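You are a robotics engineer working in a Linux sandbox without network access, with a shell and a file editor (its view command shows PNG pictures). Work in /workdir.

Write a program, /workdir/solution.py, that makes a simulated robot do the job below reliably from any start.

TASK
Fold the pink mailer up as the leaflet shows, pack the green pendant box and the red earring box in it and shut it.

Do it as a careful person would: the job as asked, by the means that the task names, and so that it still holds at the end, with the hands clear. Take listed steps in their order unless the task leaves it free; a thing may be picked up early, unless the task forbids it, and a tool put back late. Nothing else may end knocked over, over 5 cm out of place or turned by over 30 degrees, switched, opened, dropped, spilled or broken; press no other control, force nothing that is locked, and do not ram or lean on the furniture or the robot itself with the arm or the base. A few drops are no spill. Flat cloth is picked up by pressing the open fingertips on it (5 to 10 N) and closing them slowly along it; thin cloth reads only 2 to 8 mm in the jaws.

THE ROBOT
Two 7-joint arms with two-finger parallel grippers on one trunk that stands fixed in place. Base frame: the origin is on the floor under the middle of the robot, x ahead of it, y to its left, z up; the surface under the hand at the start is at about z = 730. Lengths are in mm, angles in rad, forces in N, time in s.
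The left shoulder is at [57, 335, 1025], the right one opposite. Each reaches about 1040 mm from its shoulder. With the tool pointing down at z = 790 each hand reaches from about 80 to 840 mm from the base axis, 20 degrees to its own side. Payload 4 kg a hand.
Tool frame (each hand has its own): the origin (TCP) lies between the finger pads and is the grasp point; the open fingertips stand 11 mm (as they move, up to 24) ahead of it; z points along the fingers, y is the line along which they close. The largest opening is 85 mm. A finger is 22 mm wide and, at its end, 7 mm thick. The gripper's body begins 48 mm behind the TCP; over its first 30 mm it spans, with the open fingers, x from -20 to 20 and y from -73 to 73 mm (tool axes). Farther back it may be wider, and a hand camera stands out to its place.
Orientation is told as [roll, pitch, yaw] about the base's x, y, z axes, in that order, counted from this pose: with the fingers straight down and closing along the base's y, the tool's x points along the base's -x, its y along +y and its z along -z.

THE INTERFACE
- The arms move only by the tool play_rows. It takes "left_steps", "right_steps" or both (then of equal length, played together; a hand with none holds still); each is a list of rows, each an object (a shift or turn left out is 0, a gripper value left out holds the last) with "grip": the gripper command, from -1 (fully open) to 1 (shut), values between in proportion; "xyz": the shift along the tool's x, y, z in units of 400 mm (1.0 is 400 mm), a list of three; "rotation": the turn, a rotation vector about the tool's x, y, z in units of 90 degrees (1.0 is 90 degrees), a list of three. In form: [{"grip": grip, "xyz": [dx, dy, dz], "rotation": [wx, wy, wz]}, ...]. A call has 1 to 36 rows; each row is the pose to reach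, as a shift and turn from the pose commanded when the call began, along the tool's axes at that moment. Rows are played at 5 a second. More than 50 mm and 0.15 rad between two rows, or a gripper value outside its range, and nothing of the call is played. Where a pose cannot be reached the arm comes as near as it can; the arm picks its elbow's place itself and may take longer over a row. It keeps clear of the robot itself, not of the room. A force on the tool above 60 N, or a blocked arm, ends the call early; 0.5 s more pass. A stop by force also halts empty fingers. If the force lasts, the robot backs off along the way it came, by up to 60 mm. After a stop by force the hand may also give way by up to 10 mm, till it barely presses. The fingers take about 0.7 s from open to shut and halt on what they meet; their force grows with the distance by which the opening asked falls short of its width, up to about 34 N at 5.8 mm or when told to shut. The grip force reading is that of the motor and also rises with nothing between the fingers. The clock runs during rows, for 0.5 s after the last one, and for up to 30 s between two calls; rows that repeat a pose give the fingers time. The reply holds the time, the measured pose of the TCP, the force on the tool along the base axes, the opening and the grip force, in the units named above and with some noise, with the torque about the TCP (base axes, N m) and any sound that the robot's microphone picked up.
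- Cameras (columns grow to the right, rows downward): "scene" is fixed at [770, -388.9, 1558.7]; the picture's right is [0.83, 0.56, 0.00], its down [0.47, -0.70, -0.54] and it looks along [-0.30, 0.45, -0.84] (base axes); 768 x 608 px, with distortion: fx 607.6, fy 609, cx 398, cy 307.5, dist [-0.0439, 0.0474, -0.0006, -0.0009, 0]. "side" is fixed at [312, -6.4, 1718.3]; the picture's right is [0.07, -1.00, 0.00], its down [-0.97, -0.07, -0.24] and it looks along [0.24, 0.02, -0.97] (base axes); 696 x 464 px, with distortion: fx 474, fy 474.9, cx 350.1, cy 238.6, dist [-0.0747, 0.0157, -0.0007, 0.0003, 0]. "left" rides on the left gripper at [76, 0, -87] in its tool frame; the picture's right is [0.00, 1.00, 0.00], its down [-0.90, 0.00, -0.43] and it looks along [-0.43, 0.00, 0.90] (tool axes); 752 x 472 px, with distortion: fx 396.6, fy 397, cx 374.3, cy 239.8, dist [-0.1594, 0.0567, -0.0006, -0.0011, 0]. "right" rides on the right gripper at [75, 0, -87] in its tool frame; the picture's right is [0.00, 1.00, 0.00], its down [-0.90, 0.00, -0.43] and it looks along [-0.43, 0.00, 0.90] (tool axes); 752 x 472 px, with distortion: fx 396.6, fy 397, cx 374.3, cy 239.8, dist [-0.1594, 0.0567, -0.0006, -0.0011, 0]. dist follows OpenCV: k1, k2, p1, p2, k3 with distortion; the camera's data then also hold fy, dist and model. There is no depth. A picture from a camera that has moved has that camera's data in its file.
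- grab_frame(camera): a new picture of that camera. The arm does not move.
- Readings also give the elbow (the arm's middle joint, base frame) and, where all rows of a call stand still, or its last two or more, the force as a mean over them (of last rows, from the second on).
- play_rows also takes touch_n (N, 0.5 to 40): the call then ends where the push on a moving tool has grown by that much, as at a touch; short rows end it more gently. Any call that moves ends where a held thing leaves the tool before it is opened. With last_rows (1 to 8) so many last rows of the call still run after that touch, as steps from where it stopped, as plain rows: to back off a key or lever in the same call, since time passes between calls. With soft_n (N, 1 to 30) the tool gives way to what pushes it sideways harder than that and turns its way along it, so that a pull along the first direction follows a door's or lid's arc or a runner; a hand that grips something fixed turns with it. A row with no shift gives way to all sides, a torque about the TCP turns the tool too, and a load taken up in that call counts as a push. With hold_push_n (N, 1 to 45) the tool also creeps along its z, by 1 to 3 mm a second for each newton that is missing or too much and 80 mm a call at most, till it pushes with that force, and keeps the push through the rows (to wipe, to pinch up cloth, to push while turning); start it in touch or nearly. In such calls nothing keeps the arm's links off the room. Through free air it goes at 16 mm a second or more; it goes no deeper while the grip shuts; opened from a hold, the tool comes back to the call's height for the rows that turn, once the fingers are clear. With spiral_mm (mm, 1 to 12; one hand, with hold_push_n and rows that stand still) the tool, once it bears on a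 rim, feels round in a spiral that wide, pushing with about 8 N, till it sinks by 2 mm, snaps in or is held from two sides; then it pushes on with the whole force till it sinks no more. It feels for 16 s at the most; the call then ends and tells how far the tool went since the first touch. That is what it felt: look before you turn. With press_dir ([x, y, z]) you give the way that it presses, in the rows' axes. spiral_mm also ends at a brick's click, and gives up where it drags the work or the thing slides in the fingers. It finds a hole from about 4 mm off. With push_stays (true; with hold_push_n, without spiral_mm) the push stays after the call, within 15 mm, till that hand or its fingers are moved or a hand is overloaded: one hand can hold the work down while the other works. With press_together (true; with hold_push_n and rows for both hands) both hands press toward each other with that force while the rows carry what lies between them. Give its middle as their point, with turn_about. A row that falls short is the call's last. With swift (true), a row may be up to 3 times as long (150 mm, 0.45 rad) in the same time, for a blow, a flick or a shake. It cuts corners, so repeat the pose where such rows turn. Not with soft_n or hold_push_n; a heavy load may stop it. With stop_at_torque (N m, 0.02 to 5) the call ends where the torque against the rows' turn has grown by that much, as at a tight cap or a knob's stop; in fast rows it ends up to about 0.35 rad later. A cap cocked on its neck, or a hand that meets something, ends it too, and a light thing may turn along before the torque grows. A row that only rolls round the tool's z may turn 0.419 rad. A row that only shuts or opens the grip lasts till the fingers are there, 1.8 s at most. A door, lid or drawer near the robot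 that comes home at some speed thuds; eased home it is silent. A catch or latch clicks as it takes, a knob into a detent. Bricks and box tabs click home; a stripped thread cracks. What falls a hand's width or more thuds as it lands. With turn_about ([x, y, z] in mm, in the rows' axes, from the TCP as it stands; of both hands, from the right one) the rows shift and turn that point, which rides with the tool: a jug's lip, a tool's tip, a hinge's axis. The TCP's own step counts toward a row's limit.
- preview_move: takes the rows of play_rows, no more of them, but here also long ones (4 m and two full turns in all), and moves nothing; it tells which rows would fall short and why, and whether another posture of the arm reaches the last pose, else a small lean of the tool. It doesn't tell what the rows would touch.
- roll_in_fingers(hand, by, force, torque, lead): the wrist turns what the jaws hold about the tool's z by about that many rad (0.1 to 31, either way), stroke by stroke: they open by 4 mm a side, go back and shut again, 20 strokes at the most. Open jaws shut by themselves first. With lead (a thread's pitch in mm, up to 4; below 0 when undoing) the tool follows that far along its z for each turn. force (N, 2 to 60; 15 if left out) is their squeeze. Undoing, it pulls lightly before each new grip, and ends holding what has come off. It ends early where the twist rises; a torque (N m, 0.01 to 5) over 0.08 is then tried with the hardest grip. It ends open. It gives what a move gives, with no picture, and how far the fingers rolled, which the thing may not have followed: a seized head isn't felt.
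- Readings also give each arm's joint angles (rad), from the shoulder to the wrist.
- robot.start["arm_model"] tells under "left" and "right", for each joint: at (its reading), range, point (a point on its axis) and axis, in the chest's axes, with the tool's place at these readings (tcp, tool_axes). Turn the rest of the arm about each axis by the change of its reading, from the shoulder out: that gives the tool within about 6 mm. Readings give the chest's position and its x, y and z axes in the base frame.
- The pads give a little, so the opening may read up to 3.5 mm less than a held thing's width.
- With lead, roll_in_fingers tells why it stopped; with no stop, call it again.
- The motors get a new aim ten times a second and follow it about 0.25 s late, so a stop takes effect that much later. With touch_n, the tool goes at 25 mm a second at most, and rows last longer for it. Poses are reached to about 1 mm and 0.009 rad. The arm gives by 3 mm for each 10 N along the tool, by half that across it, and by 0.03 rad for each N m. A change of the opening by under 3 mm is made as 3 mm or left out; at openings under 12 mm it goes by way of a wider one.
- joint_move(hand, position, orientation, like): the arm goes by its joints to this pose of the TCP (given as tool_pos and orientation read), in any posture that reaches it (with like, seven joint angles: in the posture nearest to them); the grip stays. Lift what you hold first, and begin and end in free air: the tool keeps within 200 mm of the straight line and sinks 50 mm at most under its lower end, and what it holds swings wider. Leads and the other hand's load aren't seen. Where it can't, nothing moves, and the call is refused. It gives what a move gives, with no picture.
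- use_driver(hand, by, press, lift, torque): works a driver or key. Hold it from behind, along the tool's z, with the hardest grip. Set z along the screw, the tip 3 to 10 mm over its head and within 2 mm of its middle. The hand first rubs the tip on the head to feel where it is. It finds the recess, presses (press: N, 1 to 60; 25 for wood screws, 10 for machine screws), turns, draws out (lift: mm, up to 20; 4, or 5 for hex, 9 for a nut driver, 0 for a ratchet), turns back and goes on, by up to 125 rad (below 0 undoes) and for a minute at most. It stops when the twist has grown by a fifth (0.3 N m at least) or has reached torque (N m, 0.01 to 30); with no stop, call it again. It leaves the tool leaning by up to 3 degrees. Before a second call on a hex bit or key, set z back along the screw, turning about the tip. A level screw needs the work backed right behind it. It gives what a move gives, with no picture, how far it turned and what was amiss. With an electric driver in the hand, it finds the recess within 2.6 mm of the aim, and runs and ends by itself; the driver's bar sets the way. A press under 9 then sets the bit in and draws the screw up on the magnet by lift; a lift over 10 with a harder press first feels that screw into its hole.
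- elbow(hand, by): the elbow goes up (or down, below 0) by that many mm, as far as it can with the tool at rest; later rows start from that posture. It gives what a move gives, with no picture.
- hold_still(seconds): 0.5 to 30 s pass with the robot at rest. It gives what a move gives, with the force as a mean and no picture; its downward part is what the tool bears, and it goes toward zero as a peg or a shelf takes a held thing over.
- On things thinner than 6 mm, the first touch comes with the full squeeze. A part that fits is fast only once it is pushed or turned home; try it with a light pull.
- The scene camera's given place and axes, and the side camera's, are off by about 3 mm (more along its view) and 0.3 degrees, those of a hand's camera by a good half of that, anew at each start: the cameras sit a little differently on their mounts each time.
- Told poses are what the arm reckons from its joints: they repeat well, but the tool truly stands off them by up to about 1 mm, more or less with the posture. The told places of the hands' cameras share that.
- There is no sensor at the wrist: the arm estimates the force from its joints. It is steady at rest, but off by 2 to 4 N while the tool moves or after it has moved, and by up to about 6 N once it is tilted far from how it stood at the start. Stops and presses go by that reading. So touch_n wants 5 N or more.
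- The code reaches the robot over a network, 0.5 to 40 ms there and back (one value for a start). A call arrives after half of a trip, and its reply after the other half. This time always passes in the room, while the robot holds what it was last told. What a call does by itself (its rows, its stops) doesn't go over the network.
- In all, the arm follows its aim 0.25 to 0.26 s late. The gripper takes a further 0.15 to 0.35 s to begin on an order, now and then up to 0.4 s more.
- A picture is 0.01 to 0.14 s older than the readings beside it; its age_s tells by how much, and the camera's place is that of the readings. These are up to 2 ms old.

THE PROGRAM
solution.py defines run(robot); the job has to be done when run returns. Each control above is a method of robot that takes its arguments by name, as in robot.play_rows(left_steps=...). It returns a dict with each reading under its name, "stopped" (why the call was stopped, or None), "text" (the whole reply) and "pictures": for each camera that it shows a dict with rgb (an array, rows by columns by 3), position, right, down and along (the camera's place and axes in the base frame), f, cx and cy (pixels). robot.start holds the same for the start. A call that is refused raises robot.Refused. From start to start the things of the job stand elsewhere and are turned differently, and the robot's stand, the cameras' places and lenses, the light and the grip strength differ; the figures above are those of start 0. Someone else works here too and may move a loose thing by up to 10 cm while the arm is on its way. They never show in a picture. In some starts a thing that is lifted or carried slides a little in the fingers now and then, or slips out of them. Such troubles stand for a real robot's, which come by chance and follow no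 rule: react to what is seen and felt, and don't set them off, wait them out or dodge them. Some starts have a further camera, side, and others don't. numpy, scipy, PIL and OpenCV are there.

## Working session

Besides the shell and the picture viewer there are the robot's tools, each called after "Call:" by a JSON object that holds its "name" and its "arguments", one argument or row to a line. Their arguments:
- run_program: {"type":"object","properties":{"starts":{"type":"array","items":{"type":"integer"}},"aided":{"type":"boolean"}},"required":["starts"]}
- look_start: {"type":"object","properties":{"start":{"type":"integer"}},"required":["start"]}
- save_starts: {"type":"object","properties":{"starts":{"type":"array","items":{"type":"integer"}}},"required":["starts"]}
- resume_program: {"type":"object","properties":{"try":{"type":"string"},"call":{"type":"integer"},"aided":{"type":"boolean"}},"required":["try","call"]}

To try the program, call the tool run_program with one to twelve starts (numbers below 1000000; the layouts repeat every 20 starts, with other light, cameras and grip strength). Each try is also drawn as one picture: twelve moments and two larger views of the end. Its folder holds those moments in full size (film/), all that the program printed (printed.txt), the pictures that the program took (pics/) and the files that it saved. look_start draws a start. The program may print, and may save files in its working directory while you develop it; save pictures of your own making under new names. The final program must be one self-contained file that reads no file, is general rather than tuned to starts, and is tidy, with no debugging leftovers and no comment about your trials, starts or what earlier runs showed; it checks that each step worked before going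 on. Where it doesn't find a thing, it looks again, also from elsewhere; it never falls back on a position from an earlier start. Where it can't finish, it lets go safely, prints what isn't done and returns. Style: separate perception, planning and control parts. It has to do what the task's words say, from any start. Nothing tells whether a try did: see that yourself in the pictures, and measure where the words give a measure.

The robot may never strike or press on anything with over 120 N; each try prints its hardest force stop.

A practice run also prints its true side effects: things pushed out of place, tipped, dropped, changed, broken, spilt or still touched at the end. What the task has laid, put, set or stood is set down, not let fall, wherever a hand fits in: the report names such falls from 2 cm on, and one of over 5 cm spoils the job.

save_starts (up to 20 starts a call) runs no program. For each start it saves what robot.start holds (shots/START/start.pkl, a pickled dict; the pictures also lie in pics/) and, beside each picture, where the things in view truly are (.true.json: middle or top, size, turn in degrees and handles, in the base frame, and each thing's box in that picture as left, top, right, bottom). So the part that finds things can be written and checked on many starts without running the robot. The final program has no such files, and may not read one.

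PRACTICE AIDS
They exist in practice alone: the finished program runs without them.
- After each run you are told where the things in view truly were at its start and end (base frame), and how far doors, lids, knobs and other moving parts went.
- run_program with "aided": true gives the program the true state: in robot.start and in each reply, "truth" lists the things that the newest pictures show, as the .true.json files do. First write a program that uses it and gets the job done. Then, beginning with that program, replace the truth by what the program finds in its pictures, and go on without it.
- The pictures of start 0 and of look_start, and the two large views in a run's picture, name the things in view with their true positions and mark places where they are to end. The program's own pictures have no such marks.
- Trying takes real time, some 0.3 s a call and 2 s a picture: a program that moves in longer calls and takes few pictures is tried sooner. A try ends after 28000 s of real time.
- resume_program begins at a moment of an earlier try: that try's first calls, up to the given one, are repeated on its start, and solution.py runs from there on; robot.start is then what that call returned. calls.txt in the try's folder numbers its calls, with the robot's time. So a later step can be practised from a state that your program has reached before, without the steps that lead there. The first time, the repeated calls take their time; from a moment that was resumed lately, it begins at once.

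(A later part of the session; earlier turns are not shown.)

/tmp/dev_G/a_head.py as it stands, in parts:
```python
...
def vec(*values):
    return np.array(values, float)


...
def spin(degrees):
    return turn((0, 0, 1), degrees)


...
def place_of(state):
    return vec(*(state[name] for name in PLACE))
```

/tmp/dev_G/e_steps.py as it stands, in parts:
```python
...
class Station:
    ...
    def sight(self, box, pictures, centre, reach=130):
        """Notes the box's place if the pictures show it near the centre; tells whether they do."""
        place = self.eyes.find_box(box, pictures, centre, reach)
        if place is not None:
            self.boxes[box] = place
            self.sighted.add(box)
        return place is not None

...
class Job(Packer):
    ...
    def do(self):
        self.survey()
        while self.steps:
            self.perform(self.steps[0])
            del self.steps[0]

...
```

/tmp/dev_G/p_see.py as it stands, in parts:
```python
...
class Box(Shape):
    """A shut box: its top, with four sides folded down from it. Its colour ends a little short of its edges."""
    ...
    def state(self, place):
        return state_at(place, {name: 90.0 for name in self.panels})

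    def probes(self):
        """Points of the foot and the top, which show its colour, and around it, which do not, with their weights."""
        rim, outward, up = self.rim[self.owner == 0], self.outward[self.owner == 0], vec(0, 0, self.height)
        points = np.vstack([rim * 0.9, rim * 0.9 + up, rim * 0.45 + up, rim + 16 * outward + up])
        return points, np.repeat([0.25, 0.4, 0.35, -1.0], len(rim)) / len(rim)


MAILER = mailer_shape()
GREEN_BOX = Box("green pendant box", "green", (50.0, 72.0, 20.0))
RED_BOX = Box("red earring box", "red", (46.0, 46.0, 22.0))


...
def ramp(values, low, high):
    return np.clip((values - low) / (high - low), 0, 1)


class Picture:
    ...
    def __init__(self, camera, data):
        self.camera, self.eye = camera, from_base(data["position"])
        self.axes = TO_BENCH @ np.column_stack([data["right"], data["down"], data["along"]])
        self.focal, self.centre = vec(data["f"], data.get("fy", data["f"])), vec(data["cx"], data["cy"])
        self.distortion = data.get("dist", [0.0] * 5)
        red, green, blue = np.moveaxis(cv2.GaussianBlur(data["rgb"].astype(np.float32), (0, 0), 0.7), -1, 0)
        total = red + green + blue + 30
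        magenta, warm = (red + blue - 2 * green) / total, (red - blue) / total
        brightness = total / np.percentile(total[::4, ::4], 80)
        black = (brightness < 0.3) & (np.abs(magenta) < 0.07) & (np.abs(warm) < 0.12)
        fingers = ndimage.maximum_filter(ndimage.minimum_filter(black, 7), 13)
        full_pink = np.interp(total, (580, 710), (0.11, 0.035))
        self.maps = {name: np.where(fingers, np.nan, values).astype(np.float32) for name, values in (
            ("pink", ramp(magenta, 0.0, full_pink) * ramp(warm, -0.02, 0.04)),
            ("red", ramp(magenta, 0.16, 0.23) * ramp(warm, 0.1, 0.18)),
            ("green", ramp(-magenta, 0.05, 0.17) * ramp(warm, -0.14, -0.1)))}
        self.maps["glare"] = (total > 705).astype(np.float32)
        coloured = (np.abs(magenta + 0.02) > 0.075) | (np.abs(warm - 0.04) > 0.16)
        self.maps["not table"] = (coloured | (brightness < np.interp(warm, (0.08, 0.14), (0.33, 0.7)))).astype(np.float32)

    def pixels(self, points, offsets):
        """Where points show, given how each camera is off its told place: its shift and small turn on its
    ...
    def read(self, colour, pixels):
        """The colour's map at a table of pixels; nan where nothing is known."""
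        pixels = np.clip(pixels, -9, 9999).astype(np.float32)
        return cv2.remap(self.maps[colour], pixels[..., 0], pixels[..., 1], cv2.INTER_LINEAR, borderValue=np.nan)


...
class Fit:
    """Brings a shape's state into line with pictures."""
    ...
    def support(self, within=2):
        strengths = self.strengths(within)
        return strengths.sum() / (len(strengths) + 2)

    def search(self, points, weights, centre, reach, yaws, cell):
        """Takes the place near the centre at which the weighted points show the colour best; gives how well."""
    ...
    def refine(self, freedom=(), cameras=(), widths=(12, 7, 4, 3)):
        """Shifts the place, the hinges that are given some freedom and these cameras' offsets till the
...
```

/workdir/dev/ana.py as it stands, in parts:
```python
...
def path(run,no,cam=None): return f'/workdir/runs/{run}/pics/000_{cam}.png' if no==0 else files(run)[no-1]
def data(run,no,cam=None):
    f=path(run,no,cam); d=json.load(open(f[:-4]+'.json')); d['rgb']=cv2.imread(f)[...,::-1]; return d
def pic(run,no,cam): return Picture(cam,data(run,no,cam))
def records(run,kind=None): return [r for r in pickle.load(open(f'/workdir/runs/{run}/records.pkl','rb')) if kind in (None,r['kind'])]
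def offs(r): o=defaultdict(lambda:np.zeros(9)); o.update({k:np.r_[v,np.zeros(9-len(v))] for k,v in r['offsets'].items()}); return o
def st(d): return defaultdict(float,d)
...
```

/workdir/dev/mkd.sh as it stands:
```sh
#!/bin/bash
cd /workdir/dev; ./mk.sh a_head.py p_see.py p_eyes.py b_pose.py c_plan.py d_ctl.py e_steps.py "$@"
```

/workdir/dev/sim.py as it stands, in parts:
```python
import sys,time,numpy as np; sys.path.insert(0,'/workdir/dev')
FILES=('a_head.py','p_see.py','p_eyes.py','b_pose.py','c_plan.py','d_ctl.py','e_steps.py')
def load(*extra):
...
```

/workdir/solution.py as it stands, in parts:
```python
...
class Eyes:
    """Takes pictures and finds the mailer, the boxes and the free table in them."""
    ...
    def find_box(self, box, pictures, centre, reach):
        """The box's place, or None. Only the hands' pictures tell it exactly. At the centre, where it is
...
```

```bash
cd /workdir/dev; cat > inm.py <<'E'
"""in-mailer box sightings: colours and margins"""
import sys; sys.path.insert(0,'/workdir/dev')
from ana import *
from multiprocessing import Pool
def chroma(rgb):
    red, green, blue = np.moveaxis(cv2.GaussianBlur(rgb.astype(np.float32), (0, 0), 0.7), -1, 0)
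    total = red + green + blue + 30
    return (red + blue - 2 * green) / total, (red - blue) / total, total / np.percentile(total[::4, ::4], 80)
def cases(run):
    out=[]
    try: R=records(run)
    except Exception: return out
    for r in R:
        if r['kind']!='box' or len(r['pics'])!=2 or 'look' not in r['where']: continue
        T=st(r['truth'])
        if T['right outer wall']<80 or T['left outer wall']<80 or T['lid']>40: continue
        b=r['boxes'][r['box']]; rel=spin(-T['yaw'])@(b-place_of(T))
        r['inside']=abs(rel[0])<60 and abs(rel[1])<40; r['run']=run; out.append(r)
    return out
def one(r):
    cv2.setNumThreads(1); run=r['run']; box=GREEN_BOX if 'green' in r['box'] else RED_BOX
    P=[pic(run,*p) for p in r['pics']]; O=offs(r); b=r['boxes'][r['box']]
    fit=Fit(box,box.state((0,0,0)),P,O); like=fit.search(*box.probes(),r['centre'],r['reach'],range(-90,90,10),4)
    distance=min(np.linalg.norm(p.eye[:2]-place_of(fit.state)[:2])/2+p.eye[2] for p in P)
    fit.refine(widths=(int(4500/distance),int(2200/distance),7,5)); sup=fit.support(4)
    cols=[]
    pts=np.array([spin(b[2])@vec(x,y,0)+vec(b[0],b[1],box.height+3) for x in (-14,14) for y in (-15,15)])
    for p,q in zip(P,r['pics']):
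        c=chroma(data(run,*q)['rgb']); px=np.round(p.pixels(pts,O)).astype(int)
        cols+=[[a[y,x] for a in c] for x,y in px if 0<=x<752 and 0<=y<472]
    return run,r['n'],box.colour,like,sup,np.linalg.norm((place_of(fit.state)-b)[:2]),np.median(cols,axis=0)
if __name__=='__main__':
    runs=sorted(f.split('/')[-2] for f in glob.glob('/workdir/runs/*/records.pkl')); C=sum((cases(r) for r in runs),[])
    pickle.dump(C,open('/tmp/inm_cases.pkl','wb')); I=[c for c in C if c['inside']]; print(len(C),len(I))
    with Pool(2) as p: O=p.map(one,I,4)
    pickle.dump(O,open('/tmp/inm.pkl','wb'))
    for col in ('green','red'):
        o=sorted([x for x in O if x[2]==col],key=lambda x:x[3]*x[4]); print(col,len(o),'pct',np.percentile([x[3]*x[4] for x in o],[5,10,25,50]).round(2))
        print(' colours pct',np.percentile([x[6] for x in o],[0,5,50,95,100],axis=0).round(3).T.tolist())
        for x in o[:12]: print('  ',x[0],x[1],'like %.2f sup %.2f err %.1f'%x[3:6],x[6].round(3))
E
time python3 inm.py
```

```text
574 361
green 213 pct [0.16 0.26 0.45 0.54]
 colours pct [[-0.205, -0.182, -0.154, -0.115, -0.092], [-0.05, -0.045, -0.001, 0.019, 0.04], [0.172, 0.208, 0.274, 0.345, 0.373]]
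   061_start85 371 like 0.31 sup 0.31 err 1.4 [-0.092  0.04   0.197]
   061_start85 390 like 0.32 sup 0.33 err 1.5 [-0.094  0.039  0.195]
   054_start56 351 like 0.39 sup 0.35 err 0.7 [-0.11  -0.     0.272]
   054_start56 309 like 0.37 sup 0.37 err 0.4 [-0.11   0.003  0.266]
   054_start56 323 like 0.38 sup 0.36 err 0.8 [-0.114  0.002  0.264]
   054_start56 337 like 0.39 sup 0.36 err 0.8 [-0.115  0.004  0.266]
   055_start56 320 like 0.39 sup 0.36 err 0.4 [-0.117  0.009  0.233]
   054_start56 379 like 0.39 sup 0.38 err 0.6 [-0.108  0.003  0.264]
   054_start56 390 like 0.40 sup 0.37 err 0.4 [-0.115  0.001  0.279]
   054_start56 365 like 0.39 sup 0.39 err 0.7 [-0.116  0.002  0.263]
   054_start56 418 like 0.40 sup 0.40 err 1.0 [-0.122 -0.001  0.279]
   055_start56 302 like 0.41 sup 0.39 err 0.6 [-0.119  0.008  0.238]
red 148 pct [0.44 0.48 0.57 0.63]
 colours pct [[0.227, 0.243, 0.282, 0.322, 0.383], [0.196, 0.221, 0.273, 0.308, 0.386], [0.187, 0.209, 0.256, 0.379, 0.393]]
   061_start85 390 like 0.74 sup 0.39 err 3.2 [0.372 0.377 0.245]
   061_start85 371 like 0.71 sup 0.46 err 20.8 [0.383 0.386 0.249]
   054_start56 390 like 0.70 sup 0.58 err 6.6 [0.32  0.292 0.251]
   054_start56 404 like 0.69 sup 0.61 err 7.9 [0.315 0.29  0.254]
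   050_start24 328 like 0.73 sup 0.59 err 5.0 [0.332 0.321 0.239]
   054_start56 323 like 0.74 sup 0.58 err 7.3 [0.313 0.299 0.245]
   054_start56 337 like 0.68 sup 0.64 err 10.0 [0.319 0.292 0.243]
   054_start56 379 like 0.76 sup 0.58 err 6.1 [0.316 0.289 0.242]
   054_start56 365 like 0.73 sup 0.60 err 8.6 [0.314 0.292 0.243]
   054_start56 309 like 0.70 sup 0.64 err 7.1 [0.323 0.295 0.256]
   054_start56 351 like 0.73 sup 0.61 err 8.0 [0.319 0.292 0.24 ]
   055_start56 302 like 0.70 sup 0.65 err 6.9 [0.316 0.291 0.232]
real	0m21.686s
user	0m40.149s
sys	0m1.852s
```

```bash
cd /workdir/dev; cat > /tmp/t.py <<'E'
exec(open('/workdir/dev/inm.py').read().split("def cases")[0])
rows=[]
for d in sorted(glob.glob('/workdir/shots/*'))+sorted(glob.glob('/workdir/runs/062*')):
    for cam in ('left','right'):
        f=glob.glob(f'{d}/pics/000_{cam}.png')
        if not f: continue
        rgb=cv2.imread(f[0])[...,::-1]; m,w,b=chroma(rgb)
        mk=np.zeros(m.shape,bool); mk[440:470,110:180]=1; mk[440:470,580:650]=1; mk[340:380,190:210]=1; mk[340:380,525:545]=1
        mk&=b<0.4
        if mk.sum()>500: rows.append([*np.percentile(m[mk],[2,50,98]),np.median(w[mk]),np.median(b[mk])])
rows=np.array(rows); print(len(rows)); print(np.percentile(rows,[0,2,50,98,100],axis=0).round(3))
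E
python3 /tmp/t.py
```

```text
264
[[-0.068 -0.036 -0.013 -0.03   0.137]
 [-0.058 -0.026 -0.002 -0.009  0.145]
 [-0.029 -0.004  0.024  0.044  0.194]
 [-0.006  0.019  0.053  0.09   0.294]
 [ 0.004  0.023  0.066  0.112  0.35 ]]
```

```bash
cd /workdir/dev; cp p_see.py /tmp/p_see_G.py; python3 - <<'E'
s=open('p_see.py').read()
a='''        self.maps["glare"] = (total > 705).astype(np.float32)
'''
b='''        self.maps["shaded green"] = ramp(-magenta, -0.01, 0.07)
'''
assert a in s and b not in s
open('p_see.py','w').write(s.replace(a,b+a))
E
cat > inm2.py <<'E'
"""shaded search in the mailer: positives and negatives"""
import sys; sys.path.insert(0,'/workdir/dev')
from ana import *
from multiprocessing import Pool
SH={'green':Box('g','shaded green',(50.,72.,20.)),'red':RED_BOX}
def cases(run):
    out=[]
    try: R=records(run)
    except Exception: return out
    for r in R:
        if r['kind']!='box' or len(r['pics'])>2: continue
        T=st(r['truth'])
        if T['right outer wall']<80 or T['left outer wall']<80: continue
        b=r['boxes'][r['box']]; rel=spin(-T['yaw'])@(b-place_of(T))
        r['inside']=abs(rel[0])<60 and abs(rel[1])<40; r['run']=run; r['lid']=T['lid']; out.append(r)
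    return out
def one(r):
    cv2.setNumThreads(1); run=r['run']; col=r['box'].split()[0]; box=SH[col]
    P=[pic(run,*p) for p in r['pics']]; O=offs(r); b=r['boxes'][r['box']]
    fit=Fit(box,box.state((0,0,0)),P,O); like=fit.search(*box.probes(),place_of(st(r['truth'])),44,range(-90,90,10),4)
    distance=min(np.linalg.norm(p.eye[:2]-place_of(fit.state)[:2])/2+p.eye[2] for p in P)
    fit.refine(widths=(int(4500/distance),int(2200/distance),7,5)); sup=fit.support(4)
    return run,r['n'],col,like,sup,np.linalg.norm((place_of(fit.state)-b)[:2]),r['inside'],len(P),r['lid']
if __name__=='__main__':
    runs=sorted(f.split('/')[-2] for f in glob.glob('/workdir/runs/*/records.pkl')); C=sum((cases(r) for r in runs),[]); print(len(C))
    with Pool(2) as p: O=p.map(one,C,4)
    pickle.dump(O,open('/tmp/inm2.pkl','wb'))
    for col in ('green','red'):
      for inside,n in ((1,2),(1,1),(0,2),(0,1)):
        o=sorted([x for x in O if x[2]==col and x[6]==inside and x[7]==n and x[8]<40],key=lambda x:x[3]*x[4]*(1 if inside else -1))
        if not o: continue
        print(col,'inside' if inside else 'outside',n,len(o),'pct',np.percentile([x[3]*x[4] for x in o],[0,5,50,95,100]).round(2),'err',np.percentile([x[5] for x in o],[50,95,100]).round(1))
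        for x in o[:3]: print('    ',x[0],x[1],'like %.2f sup %.2f err %.1f'%x[3:6])
      o=[x for x in O if x[2]==col and x[8]>=40]; print(' lid shut',len(o),np.percentile([x[3]*x[4] for x in o],[50,95,100]).round(2))
E
time python3 inm2.py
```

```text
905
green inside 2 213 pct [0.54 0.69 0.8  0.86 0.91] err [2.3 4.7 5.6]
     049_start8 302 like 0.82 sup 0.66 err 5.6
     049_start8 284 like 0.82 sup 0.69 err 5.3
     049_start8 269 like 0.83 sup 0.71 err 5.2
green outside 2 75 pct [0.   0.   0.   0.   0.01] err [375.3 457.4 471.4]
     049_start2 254 like 0.09 sup 0.06 err 455.0
     049_start2 264 like 0.06 sup 0.04 err 459.9
     049_start2 238 like 0.07 sup 0.04 err 456.3
green outside 1 142 pct [ 0.  0. -0.  0.  0.] err [400.8 491.7 544.3]
     061_start85 288 like 0.10 sup 0.02 err 128.3
     061_start85 291 like 0.07 sup 0.03 err 152.7
     055_start73 291 like 0.07 sup 0.03 err 160.1
 lid shut 47 [0. 0. 0.]
red inside 2 148 pct [0.33 0.43 0.63 0.76 0.78] err [ 3.7  7.4 23.7]
     061_start85 390 like 0.70 sup 0.47 err 1.5
     061_start85 371 like 0.71 sup 0.49 err 23.7
     049_start8 284 like 0.61 sup 0.64 err 5.4
red outside 2 139 pct [0.   0.   0.   0.01 0.11] err [359.4 459.7 478.4]
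     061_start85 330 like 0.39 sup 0.29 err 344.8
     061_start85 261 like 0.34 sup 0.11 err 349.1
     061_start85 284 like 0.33 sup 0.11 err 347.6
red outside 1 94 pct [ 0.   -0.   -0.    0.    0.01] err [427.1 537.2 543.9]
     055_start48 266 like 0.08 sup 0.07 err 188.0
     049_start18 256 like -0.00 sup 0.00 err 351.2
     049_start18 258 like -0.00 sup 0.00 err 351.2
 lid shut 47 [0.   0.01 0.01]
real	0m36.184s
user	1m3.732s
sys	0m6.511s
```

```bash
cd /workdir/dev; python3 - <<'E'
s=open('p_see.py').read()
a='''GREEN_BOX = Box("green pendant box", "green", (50.0, 72.0, 20.0))
RED_BOX = Box("red earring box", "red", (46.0, 46.0, 22.0))
'''
b='''GREEN_BOX, SHADED_GREEN_BOX = (Box("green pendant box", colour, (50.0, 72.0, 20.0)) for colour in ("green", "shaded green"))
RED_BOX = Box("red earring box", "red", (46.0, 46.0, 22.0))
'''
assert a in s; open('p_see.py','w').write(s.replace(a,b))
s=open('e_steps.py').read()
a='''        """Notes the box's place if the pictures show it near the centre; tells whether they do."""
        place = self.eyes.find_box(box, pictures, centre, reach)
'''
b='''        """Notes the box's place if the pictures show it near the centre; tells whether they do. Between the
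        pink walls the green box may look nearly grey, and is then sought as what is not pink."""
        place = self.eyes.find_box(box, pictures, centre, reach)
        if place is None and box is GREEN_BOX and len(self.seated) == 2:
            place = self.eyes.find_box(SHADED_GREEN_BOX, pictures, self.place, 44)
'''
assert a in s; open('e_steps.py','w').write(s.replace(a,b))
E
cat > /tmp/t.py <<'E'
exec(open('/workdir/dev/ana.py').read())
R='062_start216'
class Rb: start={'pictures':{}}
e=Eyes(Rb); M=vec(-67,434,0)
for P in ([(83,'left'),(84,'right')],[(85,'right')],[(86,'left'),(87,'right')],[(86,'left'),(87,'right'),(88,'scene'),(89,'side')],[(77,'left'),(78,'right')]):
    Q=[pic(R,*p) for p in P]; print(P,e.find_box(GREEN_BOX,Q,vec(-100,435,0),130),e.find_box(SHADED_GREEN_BOX,Q,M,44))
E
python3 /tmp/t.py; ./mkd.sh; cd ..; python3 -c "import solution"; grep -c "Spy\|pickle" solution.py; wc -l solution.py
```

```text
[(83, 'left'), (84, 'right')] None [-9.88517909e+01  4.33222847e+02 -2.88880348e-01]
[(85, 'right')] None None
[(86, 'left'), (87, 'right')] None [-9.88803107e+01  4.33204333e+02  5.17839815e-02]
[(86, 'left'), (87, 'right'), (88, 'scene'), (89, 'side')] None [-9.88803107e+01  4.33204333e+02  5.17839815e-02]
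[(77, 'left'), (78, 'right')] None None
ok
0
1693 solution.py
```

Call:
{"name": "run_program", "arguments": {
  "starts": [224,225,226,227,228,229,230,231,236,245,256,233]
}}

```text
start 224: the program ran to its end; ended at 732 s after 369 calls; force stops 0; side effects: none; picture: runs/063_start224/film.png
truly, at the start (base frame, mm): pink mailer middle [383.0, 232.0, 731.0], turned -106.0 degrees; green pendant box middle [606.0, 4.0, 740.0], turned -99.0 degrees; pink mailer inside top [387.0, 231.0, 733.0], turned -106.0 degrees; red earring box middle [485.0, -1.0, 741.0], turned -95.0 degrees; folded teal t-shirt middle [465.0, -151.0, 760.0], turned -89.0 degrees; folded teal t-shirt middle [473.0, -148.0, 740.0], turned -91.0 degrees; pink mailer right inner wall middle [333.0, 52.0, 731.0], turned to 0.0 degrees (shut 90.0, open 0.0); pink mailer right lid wing middle [523.0, 93.0, 731.0], turned to 0.0 degrees (shut 90.0, open 0.0); pink mailer right back ear middle [437.0, 109.0, 731.0], turned to 0.0 degrees (shut 90.0, open 0.0); pink mailer right wall top middle [342.0, 86.0, 731.0], turned to 0.0 degrees (shut 90.0, open 0.0); pink mailer right outer wall middle [352.0, 120.0, 731.0], turned to -0.0 degrees (shut 90.0, open 0.0); pink mailer left inner wall middle [434.0, 412.0, 731.0], turned to 0.0 degrees (shut 90.0, open 0.0); pink mailer left wall top middle [424.0, 378.0, 731.0], turned to 0.0 degrees (shut 90.0, open 0.0); pink mailer left outer wall middle [415.0, 344.0, 731.0], turned to -0.0 degrees (shut 90.0, open 0.0); pink mailer left back ear middle [493.0, 309.0, 731.0], turned to 0.0 degrees (shut 90.0, open 0.0); pink mailer lid middle [548.0, 186.0, 731.0], turned to -0.0 degrees (shut 90.0, open 0.0)
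truly, at the end (base frame, mm): pink mailer middle [411.0, 223.0, 731.0], turned -92.0 degrees; green pendant box middle [409.0, 258.0, 743.0], turned -91.0 degrees; pink mailer inside top [415.0, 223.0, 733.0], turned -92.0 degrees; red earring box middle [409.0, 185.0, 744.0], turned -3.0 degrees; pink mailer right wall top middle [408.0, 143.0, 796.0], turned to 92.9 degrees (shut 90.0, open 0.0); pink mailer left wall top middle [413.0, 303.0, 796.0], turned to 92.6 degrees (shut 90.0, open 0.0); pink mailer right outer wall middle [408.0, 139.0, 764.0], turned to 89.6 degrees (shut 90.0, open 0.0); pink mailer right lid wing middle [410.0, 151.0, 770.0], turned to 90.7 degrees (shut 90.0, open 0.0); pink mailer right inner wall middle [409.0, 147.0, 764.0], turned to 86.4 degrees (shut 90.0, open 0.0); pink mailer right back ear middle [438.0, 142.0, 762.0], turned to 89.5 degrees (shut 90.0, open 0.0); pink mailer right front ear middle [378.0, 144.0, 763.0], turned to 89.5 degrees (shut 90.0, open 0.0); pink mailer left front ear middle [383.0, 304.0, 763.0], turned to 89.5 degrees (shut 90.0, open 0.0); pink mailer left outer wall middle [413.0, 306.0, 764.0], turned to 89.6 degrees (shut 90.0, open 0.0); pink mailer left inner wall middle [413.0, 299.0, 764.0], turned to 86.8 degrees (shut 90.0, open 0.0); pink mailer left lid wing middle [414.0, 293.0, 770.0], turned to 93.9 degrees (shut 90.0, open 0.0); pink mailer left back ear middle [443.0, 302.0, 762.0], turned to 89.5 degrees (shut 90.0, open 0.0)
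truly, parts that move: pink mailer right inner wall turns from 90 (shut) to 0 (open) degrees: 0 at the start, 0 to 109.8 on the way, 86.4 at the end; pink mailer right lid wing turns from 90 (shut) to 0 (open) degrees: 0 at the start, -0.6 to 155.9 on the way, 90.7 at the end; pink mailer right back ear turns from 90 (shut) to 0 (open) degrees: 0 at the start, -27.8 to 148.7 on the way, 89.5 at the end; pink mailer right wall top turns from 90 (shut) to 0 (open) degrees: 0 at the start, -4.5 to 99.3 on the way, 92.9 at the end; pink mailer right outer wall turns from 90 (shut) to 0 (open) degrees: -0 at the start, -0.3 to 90.4 on the way, 89.6 at the end; pink mailer left inner wall turns from 90 (shut) to 0 (open) degrees: 0 at the start, 0 to 110.4 on the way, 86.8 at the end; pink mailer left wall top turns from 90 (shut) to 0 (open) degrees: 0 at the start, -5.5 to 97.3 on the way, 92.6 at the end; pink mailer left outer wall turns from 90 (shut) to 0 (open) degrees: -0 at the start, -0 to 90.4 on the way, 89.6 at the end
While packing the green pendant box: the mailer is not where it was.
The mailer is folded, packed and shut.

start 225: the program ran to its end; ended at 751 s after 371 calls; force stops 0; side effects: none; picture: runs/063_start225/film.png
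truly, at the start (base frame, mm): pink mailer middle [342.0, 219.0, 731.0], turned -117.0 degrees; green pendant box middle [581.0, -44.0, 740.0], turned -64.0 degrees; pink mailer inside top [345.0, 217.0, 733.0], turned -117.0 degrees; red earring box middle [498.0, -37.0, 741.0], turned -88.0 degrees; folded teal t-shirt middle [415.0, -201.0, 760.0], turned -89.0 degrees; folded teal t-shirt middle [423.0, -198.0, 740.0], turned -91.0 degrees; pink mailer left inner wall middle [427.0, 386.0, 731.0], turned to 0.0 degrees (shut 90.0, open 0.0); pink mailer left wall top middle [411.0, 354.0, 731.0], turned to 0.0 degrees (shut 90.0, open 0.0); pink mailer left outer wall middle [394.0, 322.0, 731.0], turned to -0.0 degrees (shut 90.0, open 0.0); pink mailer left back ear middle [465.0, 273.0, 731.0], turned to 0.0 degrees (shut 90.0, open 0.0); pink mailer right lid wing middle [451.0, 56.0, 731.0], turned to 0.0 degrees (shut 90.0, open 0.0); pink mailer left lid wing middle [538.0, 227.0, 731.0], turned to 0.0 degrees (shut 90.0, open 0.0); pink mailer left front ear middle [313.0, 350.0, 731.0], turned to -0.0 degrees (shut 90.0, open 0.0); blue t-shirt middle [537.0, 602.0, 757.0], its own corners (two of the hem, then the upper outer ends) [[586.0, 657.0, 769.0], [588.0, 506.0, 736.0], [442.0, 587.0, 735.0], [569.0, 676.0, 761.0]], the middle of its top edge [583.0, 668.0, 736.0], 25% lying open; pink mailer tuck flap middle [567.0, 105.0, 731.0], turned to -0.0 degrees (shut 90.0, open 0.0); shirt tray middle [440.0, 594.0, 750.0], turned -90.0 degrees
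truly, at the end (base frame, mm): pink mailer middle [412.0, 174.0, 731.0], turned -90.0 degrees; green pendant box middle [415.0, 209.0, 743.0], turned -88.0 degrees; pink mailer inside top [416.0, 174.0, 733.0], turned -90.0 degrees; red earring box middle [415.0, 136.0, 744.0], turned -90.0 degrees; pink mailer right wall top middle [412.0, 94.0, 796.0], turned to 92.9 degrees (shut 90.0, open 0.0); pink mailer left wall top middle [412.0, 254.0, 796.0], turned to 92.6 degrees (shut 90.0, open 0.0); pink mailer right outer wall middle [412.0, 91.0, 764.0], turned to 89.6 degrees (shut 90.0, open 0.0); pink mailer left front ear middle [382.0, 254.0, 763.0], turned to 89.5 degrees (shut 90.0, open 0.0); pink mailer right lid wing middle [414.0, 103.0, 770.0], turned to 90.6 degrees (shut 90.0, open 0.0); pink mailer right front ear middle [382.0, 94.0, 763.0], turned to 89.5 degrees (shut 90.0, open 0.0); pink mailer right inner wall middle [412.0, 98.0, 764.0], turned to 86.5 degrees (shut 90.0, open 0.0); pink mailer right back ear middle [442.0, 94.0, 762.0], turned to 89.5 degrees (shut 90.0, open 0.0); pink mailer left outer wall middle [412.0, 258.0, 764.0], turned to 89.6 degrees (shut 90.0, open 0.0); pink mailer left inner wall middle [412.0, 251.0, 764.0], turned to 86.8 degrees (shut 90.0, open 0.0); pink mailer left lid wing middle [413.0, 245.0, 770.0], turned to 92.8 degrees (shut 90.0, open 0.0); pink mailer left back ear middle [442.0, 254.0, 762.0], turned to 89.5 degrees (shut 90.0, open 0.0)
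truly, parts that move: pink mailer left inner wall turns from 90 (shut) to 0 (open) degrees: 0 at the start, -0.1 to 109.8 on the way, 86.8 at the end; pink mailer left wall top turns from 90 (shut) to 0 (open) degrees: 0 at the start, -5.4 to 97.6 on the way, 92.6 at the end; pink mailer left outer wall turns from 90 (shut) to 0 (open) degrees: -0 at the start, -0.1 to 90.4 on the way, 89.6 at the end; pink mailer left back ear turns from 90 (shut) to 0 (open) degrees: 0 at the start, -27.8 to 153.7 on the way, 89.5 at the end; pink mailer right lid wing turns from 90 (shut) to 0 (open) degrees: 0 at the start, -0.5 to 155.5 on the way, 90.6 at the end; pink mailer left lid wing turns from 90 (shut) to 0 (open) degrees: 0 at the start, 0 to 159 on the way, 92.8 at the end; pink mailer left front ear turns from 90 (shut) to 0 (open) degrees: -0 at the start, -44.4 to 158.8 on the way, 89.5 at the end; pink mailer tuck flap turns from 90 (shut) to 0 (open) degrees: -0 at the start, -0 to 127.5 on the way, 88.3 at the end
The mailer is folded, packed and shut.

start 226: the program ran to its end; ended at 777 s after 406 calls; force stops 0; side effects: none; picture: runs/063_start226/film.png
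truly, at the start (base frame, mm): pink mailer middle [354.0, -13.0, 731.0], turned -100.0 degrees; green pendant box middle [598.0, -216.0, 740.0], turned -80.0 degrees; pink mailer inside top [358.0, -14.0, 733.0], turned -100.0 degrees; red earring box middle [469.0, -209.0, 741.0], turned -90.0 degrees; folded teal t-shirt middle [415.0, -351.0, 760.0], turned -89.0 degrees; folded teal t-shirt middle [423.0, -348.0, 740.0], turned -91.0 degrees; pink mailer left lid wing middle [540.0, 51.0, 731.0], turned to 0.0 degrees (shut 90.0, open 0.0); pink mailer left back ear middle [456.0, 74.0, 731.0], turned to 0.0 degrees (shut 90.0, open 0.0); pink mailer left inner wall middle [387.0, 171.0, 731.0], turned to 0.0 degrees (shut 90.0, open 0.0); pink mailer left wall top middle [381.0, 136.0, 731.0], turned to 0.0 degrees (shut 90.0, open 0.0); pink mailer left outer wall middle [374.0, 101.0, 731.0], turned to -0.0 degrees (shut 90.0, open 0.0); pink mailer lid middle [523.0, -43.0, 731.0], turned to -0.0 degrees (shut 90.0, open 0.0); pink mailer back wall middle [439.0, -28.0, 731.0], turned to -0.0 degrees (shut 90.0, open 0.0); pink mailer tuck flap middle [602.0, -58.0, 731.0], turned to -0.0 degrees (shut 90.0, open 0.0); pink mailer right lid wing middle [506.0, -138.0, 731.0], turned to 0.0 degrees (shut 90.0, open 0.0); mailer leaflet middle [767.0, -15.0, 863.0], turned -88.0 degrees
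truly, at the end (base frame, mm): pink mailer middle [404.0, 31.0, 731.0], turned -90.0 degrees; green pendant box middle [406.0, 68.0, 743.0], turned -89.0 degrees; pink mailer inside top [408.0, 31.0, 733.0], turned -90.0 degrees; pink mailer right wall top middle [404.0, -49.0, 796.0], turned to 93.1 degrees (shut 90.0, open 0.0); pink mailer right outer wall middle [404.0, -53.0, 764.0], turned to 89.6 degrees (shut 90.0, open 0.0); pink mailer left wall top middle [405.0, 111.0, 796.0], turned to 92.4 degrees (shut 90.0, open 0.0); pink mailer right front ear middle [373.0, -49.0, 763.0], turned to 89.5 degrees (shut 90.0, open 0.0); pink mailer right lid wing middle [405.0, -40.0, 770.0], turned to 92.1 degrees (shut 90.0, open 0.0); pink mailer right inner wall middle [404.0, -46.0, 764.0], turned to 86.3 degrees (shut 90.0, open 0.0); pink mailer right back ear middle [433.0, -50.0, 762.0], turned to 89.5 degrees (shut 90.0, open 0.0); pink mailer left front ear middle [374.0, 111.0, 763.0], turned to 89.5 degrees (shut 90.0, open 0.0); pink mailer left outer wall middle [405.0, 114.0, 764.0], turned to 89.6 degrees (shut 90.0, open 0.0); pink mailer left inner wall middle [405.0, 107.0, 764.0], turned to 86.9 degrees (shut 90.0, open 0.0); pink mailer left lid wing middle [406.0, 102.0, 770.0], turned to 91.8 degrees (shut 90.0, open 0.0); pink mailer left back ear middle [434.0, 111.0, 762.0], turned to 89.5 degrees (shut 90.0, open 0.0); folded teal t-shirt middle [415.0, -351.0, 760.0], turned -89.0 degrees
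truly, parts that move: pink mailer left lid wing turns from 90 (shut) to 0 (open) degrees: 0 at the start, 0 to 157.4 on the way, 91.8 at the end; pink mailer left back ear turns from 90 (shut) to 0 (open) degrees: 0 at the start, -27.8 to 145.9 on the way, 89.5 at the end; pink mailer left inner wall turns from 90 (shut) to 0 (open) degrees: 0 at the start, -0.1 to 110.6 on the way, 86.9 at the end; pink mailer left wall top turns from 90 (shut) to 0 (open) degrees: 0 at the start, -6.2 to 95.8 on the way, 92.4 at the end; pink mailer left outer wall turns from 90 (shut) to 0 (open) degrees: -0 at the start, -0.3 to 90.4 on the way, 89.6 at the end; pink mailer lid turns from 90 (shut) to 0 (open) degrees: -0 at the start, -4.8 to 91.4 on the way, 91.4 at the end; pink mailer back wall turns from 90 (shut) to 0 (open) degrees: -0 at the start, -0 to 148.3 on the way, 91.1 at the end; pink mailer tuck flap turns from 90 (shut) to 0 (open) degrees: -0 at the start, -0 to 125.5 on the way, 88.2 at the end
While packing the green pendant box: stopped in row 7 (right hand): the held thing left the tool.
The mailer is folded, packed and shut.

start 227: the program ran to its end; ended at 721 s after 348 calls; force stops 0; side effects: none; picture: runs/063_start227/film.png
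truly, at the start (base frame, mm): pink mailer middle [438.0, 137.0, 731.0], turned -69.0 degrees; green pendant box middle [657.0, -91.0, 740.0], turned -118.0 degrees; pink mailer inside top [442.0, 138.0, 733.0], turned -69.0 degrees; red earring box middle [570.0, -110.0, 741.0], turned -89.0 degrees; folded teal t-shirt middle [515.0, -252.0, 760.0], turned -89.0 degrees; folded teal t-shirt middle [523.0, -248.0, 740.0], turned -91.0 degrees; pink mailer left lid wing middle [563.0, 288.0, 731.0], turned to 0.0 degrees (shut 90.0, open 0.0); pink mailer left back ear middle [480.0, 264.0, 731.0], turned to 0.0 degrees (shut 90.0, open 0.0); pink mailer lid middle [598.0, 198.0, 731.0], turned to -0.0 degrees (shut 90.0, open 0.0); pink mailer right inner wall middle [505.0, -38.0, 731.0], turned to 0.0 degrees (shut 90.0, open 0.0); pink mailer back wall middle [519.0, 168.0, 731.0], turned to -0.0 degrees (shut 90.0, open 0.0); pink mailer tuck flap middle [674.0, 228.0, 731.0], turned to -0.0 degrees (shut 90.0, open 0.0); pink mailer left outer wall middle [396.0, 245.0, 731.0], turned to -0.0 degrees (shut 90.0, open 0.0); pink mailer right wall top middle [493.0, -5.0, 731.0], turned to 0.0 degrees (shut 90.0, open 0.0); pink mailer left wall top middle [383.0, 278.0, 731.0], turned to 0.0 degrees (shut 90.0, open 0.0); pink mailer left inner wall middle [371.0, 311.0, 731.0], turned to 0.0 degrees (shut 90.0, open 0.0)
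truly, at the end (base frame, mm): pink mailer middle [388.0, 104.0, 731.0], turned -90.0 degrees; green pendant box middle [392.0, 141.0, 743.0], turned -90.0 degrees; pink mailer inside top [392.0, 104.0, 733.0], turned -90.0 degrees; red earring box middle [391.0, 69.0, 744.0], turned 0.0 degrees; pink mailer right wall top middle [388.0, 24.0, 796.0], turned to 93.0 degrees (shut 90.0, open 0.0); pink mailer right outer wall middle [388.0, 21.0, 764.0], turned to 89.6 degrees (shut 90.0, open 0.0); pink mailer left wall top middle [387.0, 185.0, 796.0], turned to 92.5 degrees (shut 90.0, open 0.0); pink mailer right front ear middle [357.0, 24.0, 763.0], turned to 89.5 degrees (shut 90.0, open 0.0); pink mailer right inner wall middle [388.0, 28.0, 764.0], turned to 86.4 degrees (shut 90.0, open 0.0); pink mailer right lid wing middle [389.0, 34.0, 770.0], turned to 93.3 degrees (shut 90.0, open 0.0); pink mailer right back ear middle [417.0, 24.0, 762.0], turned to 89.5 degrees (shut 90.0, open 0.0); pink mailer left front ear middle [357.0, 184.0, 763.0], turned to 89.5 degrees (shut 90.0, open 0.0); pink mailer left outer wall middle [387.0, 188.0, 764.0], turned to 89.6 degrees (shut 90.0, open 0.0); pink mailer left inner wall middle [387.0, 181.0, 764.0], turned to 86.8 degrees (shut 90.0, open 0.0); pink mailer left lid wing middle [389.0, 175.0, 770.0], turned to 92.4 degrees (shut 90.0, open 0.0); pink mailer left back ear middle [417.0, 185.0, 762.0], turned to 89.5 degrees (shut 90.0, open 0.0)
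truly, parts that move: pink mailer left lid wing turns from 90 (shut) to 0 (open) degrees: 0 at the start, 0 to 158.4 on the way, 92.4 at the end; pink mailer left back ear turns from 90 (shut) to 0 (open) degrees: 0 at the start, -27.8 to 143.8 on the way, 89.5 at the end; pink mailer lid turns from 90 (shut) to 0 (open) degrees: -0 at the start, -4.5 to 91.4 on the way, 91.4 at the end; pink mailer right inner wall turns from 90 (shut) to 0 (open) degrees: 0 at the start, 0 to 109.4 on the way, 86.4 at the end; pink mailer back wall turns from 90 (shut) to 0 (open) degrees: -0 at the start, -0.1 to 148.3 on the way, 91.1 at the end; pink mailer tuck flap turns from 90 (shut) to 0 (open) degrees: -0 at the start, -0 to 126.5 on the way, 88.2 at the end; pink mailer left outer wall turns from 90 (shut) to 0 (open) degrees: -0 at the start, -0.2 to 90.4 on the way, 89.6 at the end; pink mailer right wall top turns from 90 (shut) to 0 (open) degrees: 0 at the start, -4.6 to 99.3 on the way, 93 at the end
The mailer is folded, packed and shut.

start 228: the program ran to its end; ended at 698 s after 342 calls; force stops 0; side effects: none; picture: runs/063_start228/film.png
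truly, at the start (base frame, mm): pink mailer middle [495.0, 283.0, 731.0], turned -97.0 degrees; green pendant box middle [681.0, -1.0, 740.0], turned -87.0 degrees; pink mailer inside top [499.0, 283.0, 733.0], turned -97.0 degrees; red earring box middle [580.0, 16.0, 741.0], turned -99.0 degrees; yellow duster middle [420.0, -438.0, 742.0], its own corners [[521.0, -392.0, 739.0], [493.0, -459.0, 737.0], [336.0, -507.0, 731.0], [322.0, -371.0, 731.0]], 40% lying open; pink mailer left outer wall middle [509.0, 398.0, 731.0], turned to -0.0 degrees (shut 90.0, open 0.0); pink mailer left front ear middle [423.0, 396.0, 731.0], turned to -0.0 degrees (shut 90.0, open 0.0); pink mailer left wall top middle [513.0, 434.0, 731.0], turned to 0.0 degrees (shut 90.0, open 0.0); pink mailer front wall middle [409.0, 294.0, 731.0], turned to 0.0 degrees (shut 90.0, open 0.0); pink mailer left back ear middle [592.0, 376.0, 731.0], turned to 0.0 degrees (shut 90.0, open 0.0); pink flannel middle [659.0, -423.0, 749.0], its own corners [[652.0, -442.0, 731.0], [690.0, -513.0, 731.0], [714.0, -470.0, 749.0], [582.0, -363.0, 731.0]], 23% lying open; pink mailer left inner wall middle [517.0, 469.0, 731.0], turned to 0.0 degrees (shut 90.0, open 0.0); pink mailer back wall middle [581.0, 273.0, 731.0], turned to -0.0 degrees (shut 90.0, open 0.0); pink mailer left lid wing middle [676.0, 358.0, 731.0], turned to 0.0 degrees (shut 90.0, open 0.0); pink mailer right front ear middle [398.0, 190.0, 731.0], turned to -0.0 degrees (shut 90.0, open 0.0); pink mailer right outer wall middle [481.0, 168.0, 731.0], turned to -0.0 degrees (shut 90.0, open 0.0)
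truly, at the end (base frame, mm): pink mailer middle [413.0, 212.0, 731.0], turned -90.0 degrees; green pendant box middle [416.0, 248.0, 743.0], turned -90.0 degrees; pink mailer inside top [417.0, 212.0, 733.0], turned -90.0 degrees; red earring box middle [416.0, 177.0, 744.0], turned -91.0 degrees; pink mailer right wall top middle [412.0, 132.0, 796.0], turned to 92.9 degrees (shut 90.0, open 0.0); pink mailer left wall top middle [413.0, 292.0, 796.0], turned to 92.7 degrees (shut 90.0, open 0.0); pink mailer right outer wall middle [412.0, 129.0, 764.0], turned to 89.6 degrees (shut 90.0, open 0.0); pink mailer right inner wall middle [412.0, 136.0, 764.0], turned to 86.5 degrees (shut 90.0, open 0.0); pink mailer right front ear middle [382.0, 132.0, 763.0], turned to 89.5 degrees (shut 90.0, open 0.0); pink mailer right lid wing middle [414.0, 142.0, 770.0], turned to 93.2 degrees (shut 90.0, open 0.0); pink mailer right back ear middle [442.0, 132.0, 762.0], turned to 89.5 degrees (shut 90.0, open 0.0); pink mailer left front ear middle [383.0, 293.0, 763.0], turned to 89.5 degrees (shut 90.0, open 0.0); pink mailer left outer wall middle [414.0, 296.0, 764.0], turned to 89.6 degrees (shut 90.0, open 0.0); pink mailer left inner wall middle [413.0, 289.0, 764.0], turned to 86.7 degrees (shut 90.0, open 0.0); pink mailer left lid wing middle [415.0, 283.0, 770.0], turned to 91.7 degrees (shut 90.0, open 0.0); pink mailer left back ear middle [443.0, 292.0, 762.0], turned to 89.5 degrees (shut 90.0, open 0.0)
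truly, parts that move: pink mailer left outer wall turns from 90 (shut) to 0 (open) degrees: -0 at the start, -0 to 90.4 on the way, 89.6 at the end; pink mailer left front ear turns from 90 (shut) to 0 (open) degrees: -0 at the start, -40 to 156.1 on the way, 89.5 at the end; pink mailer left wall top turns from 90 (shut) to 0 (open) degrees: 0 at the start, -4.9 to 97 on the way, 92.7 at the end; pink mailer front wall turns from 90 (shut) to 0 (open) degrees: 0 at the start, 0 to 151.7 on the way, 89.2 at the end; pink mailer left back ear turns from 90 (shut) to 0 (open) degrees: 0 at the start, -27.8 to 142.6 on the way, 89.5 at the end; pink mailer left inner wall turns from 90 (shut) to 0 (open) degrees: 0 at the start, 0 to 110.5 on the way, 86.7 at the end; pink mailer back wall turns from 90 (shut) to 0 (open) degrees: -0 at the start, -0 to 148.3 on the way, 91.2 at the end; pink mailer left lid wing turns from 90 (shut) to 0 (open) degrees: 0 at the start, 0 to 157.1 on the way, 91.7 at the end
The mailer is folded, packed and shut.

start 229: the program ran to its end; ended at 676 s after 330 calls; force stops 0; side effects: none; picture: runs/063_start229/film.png
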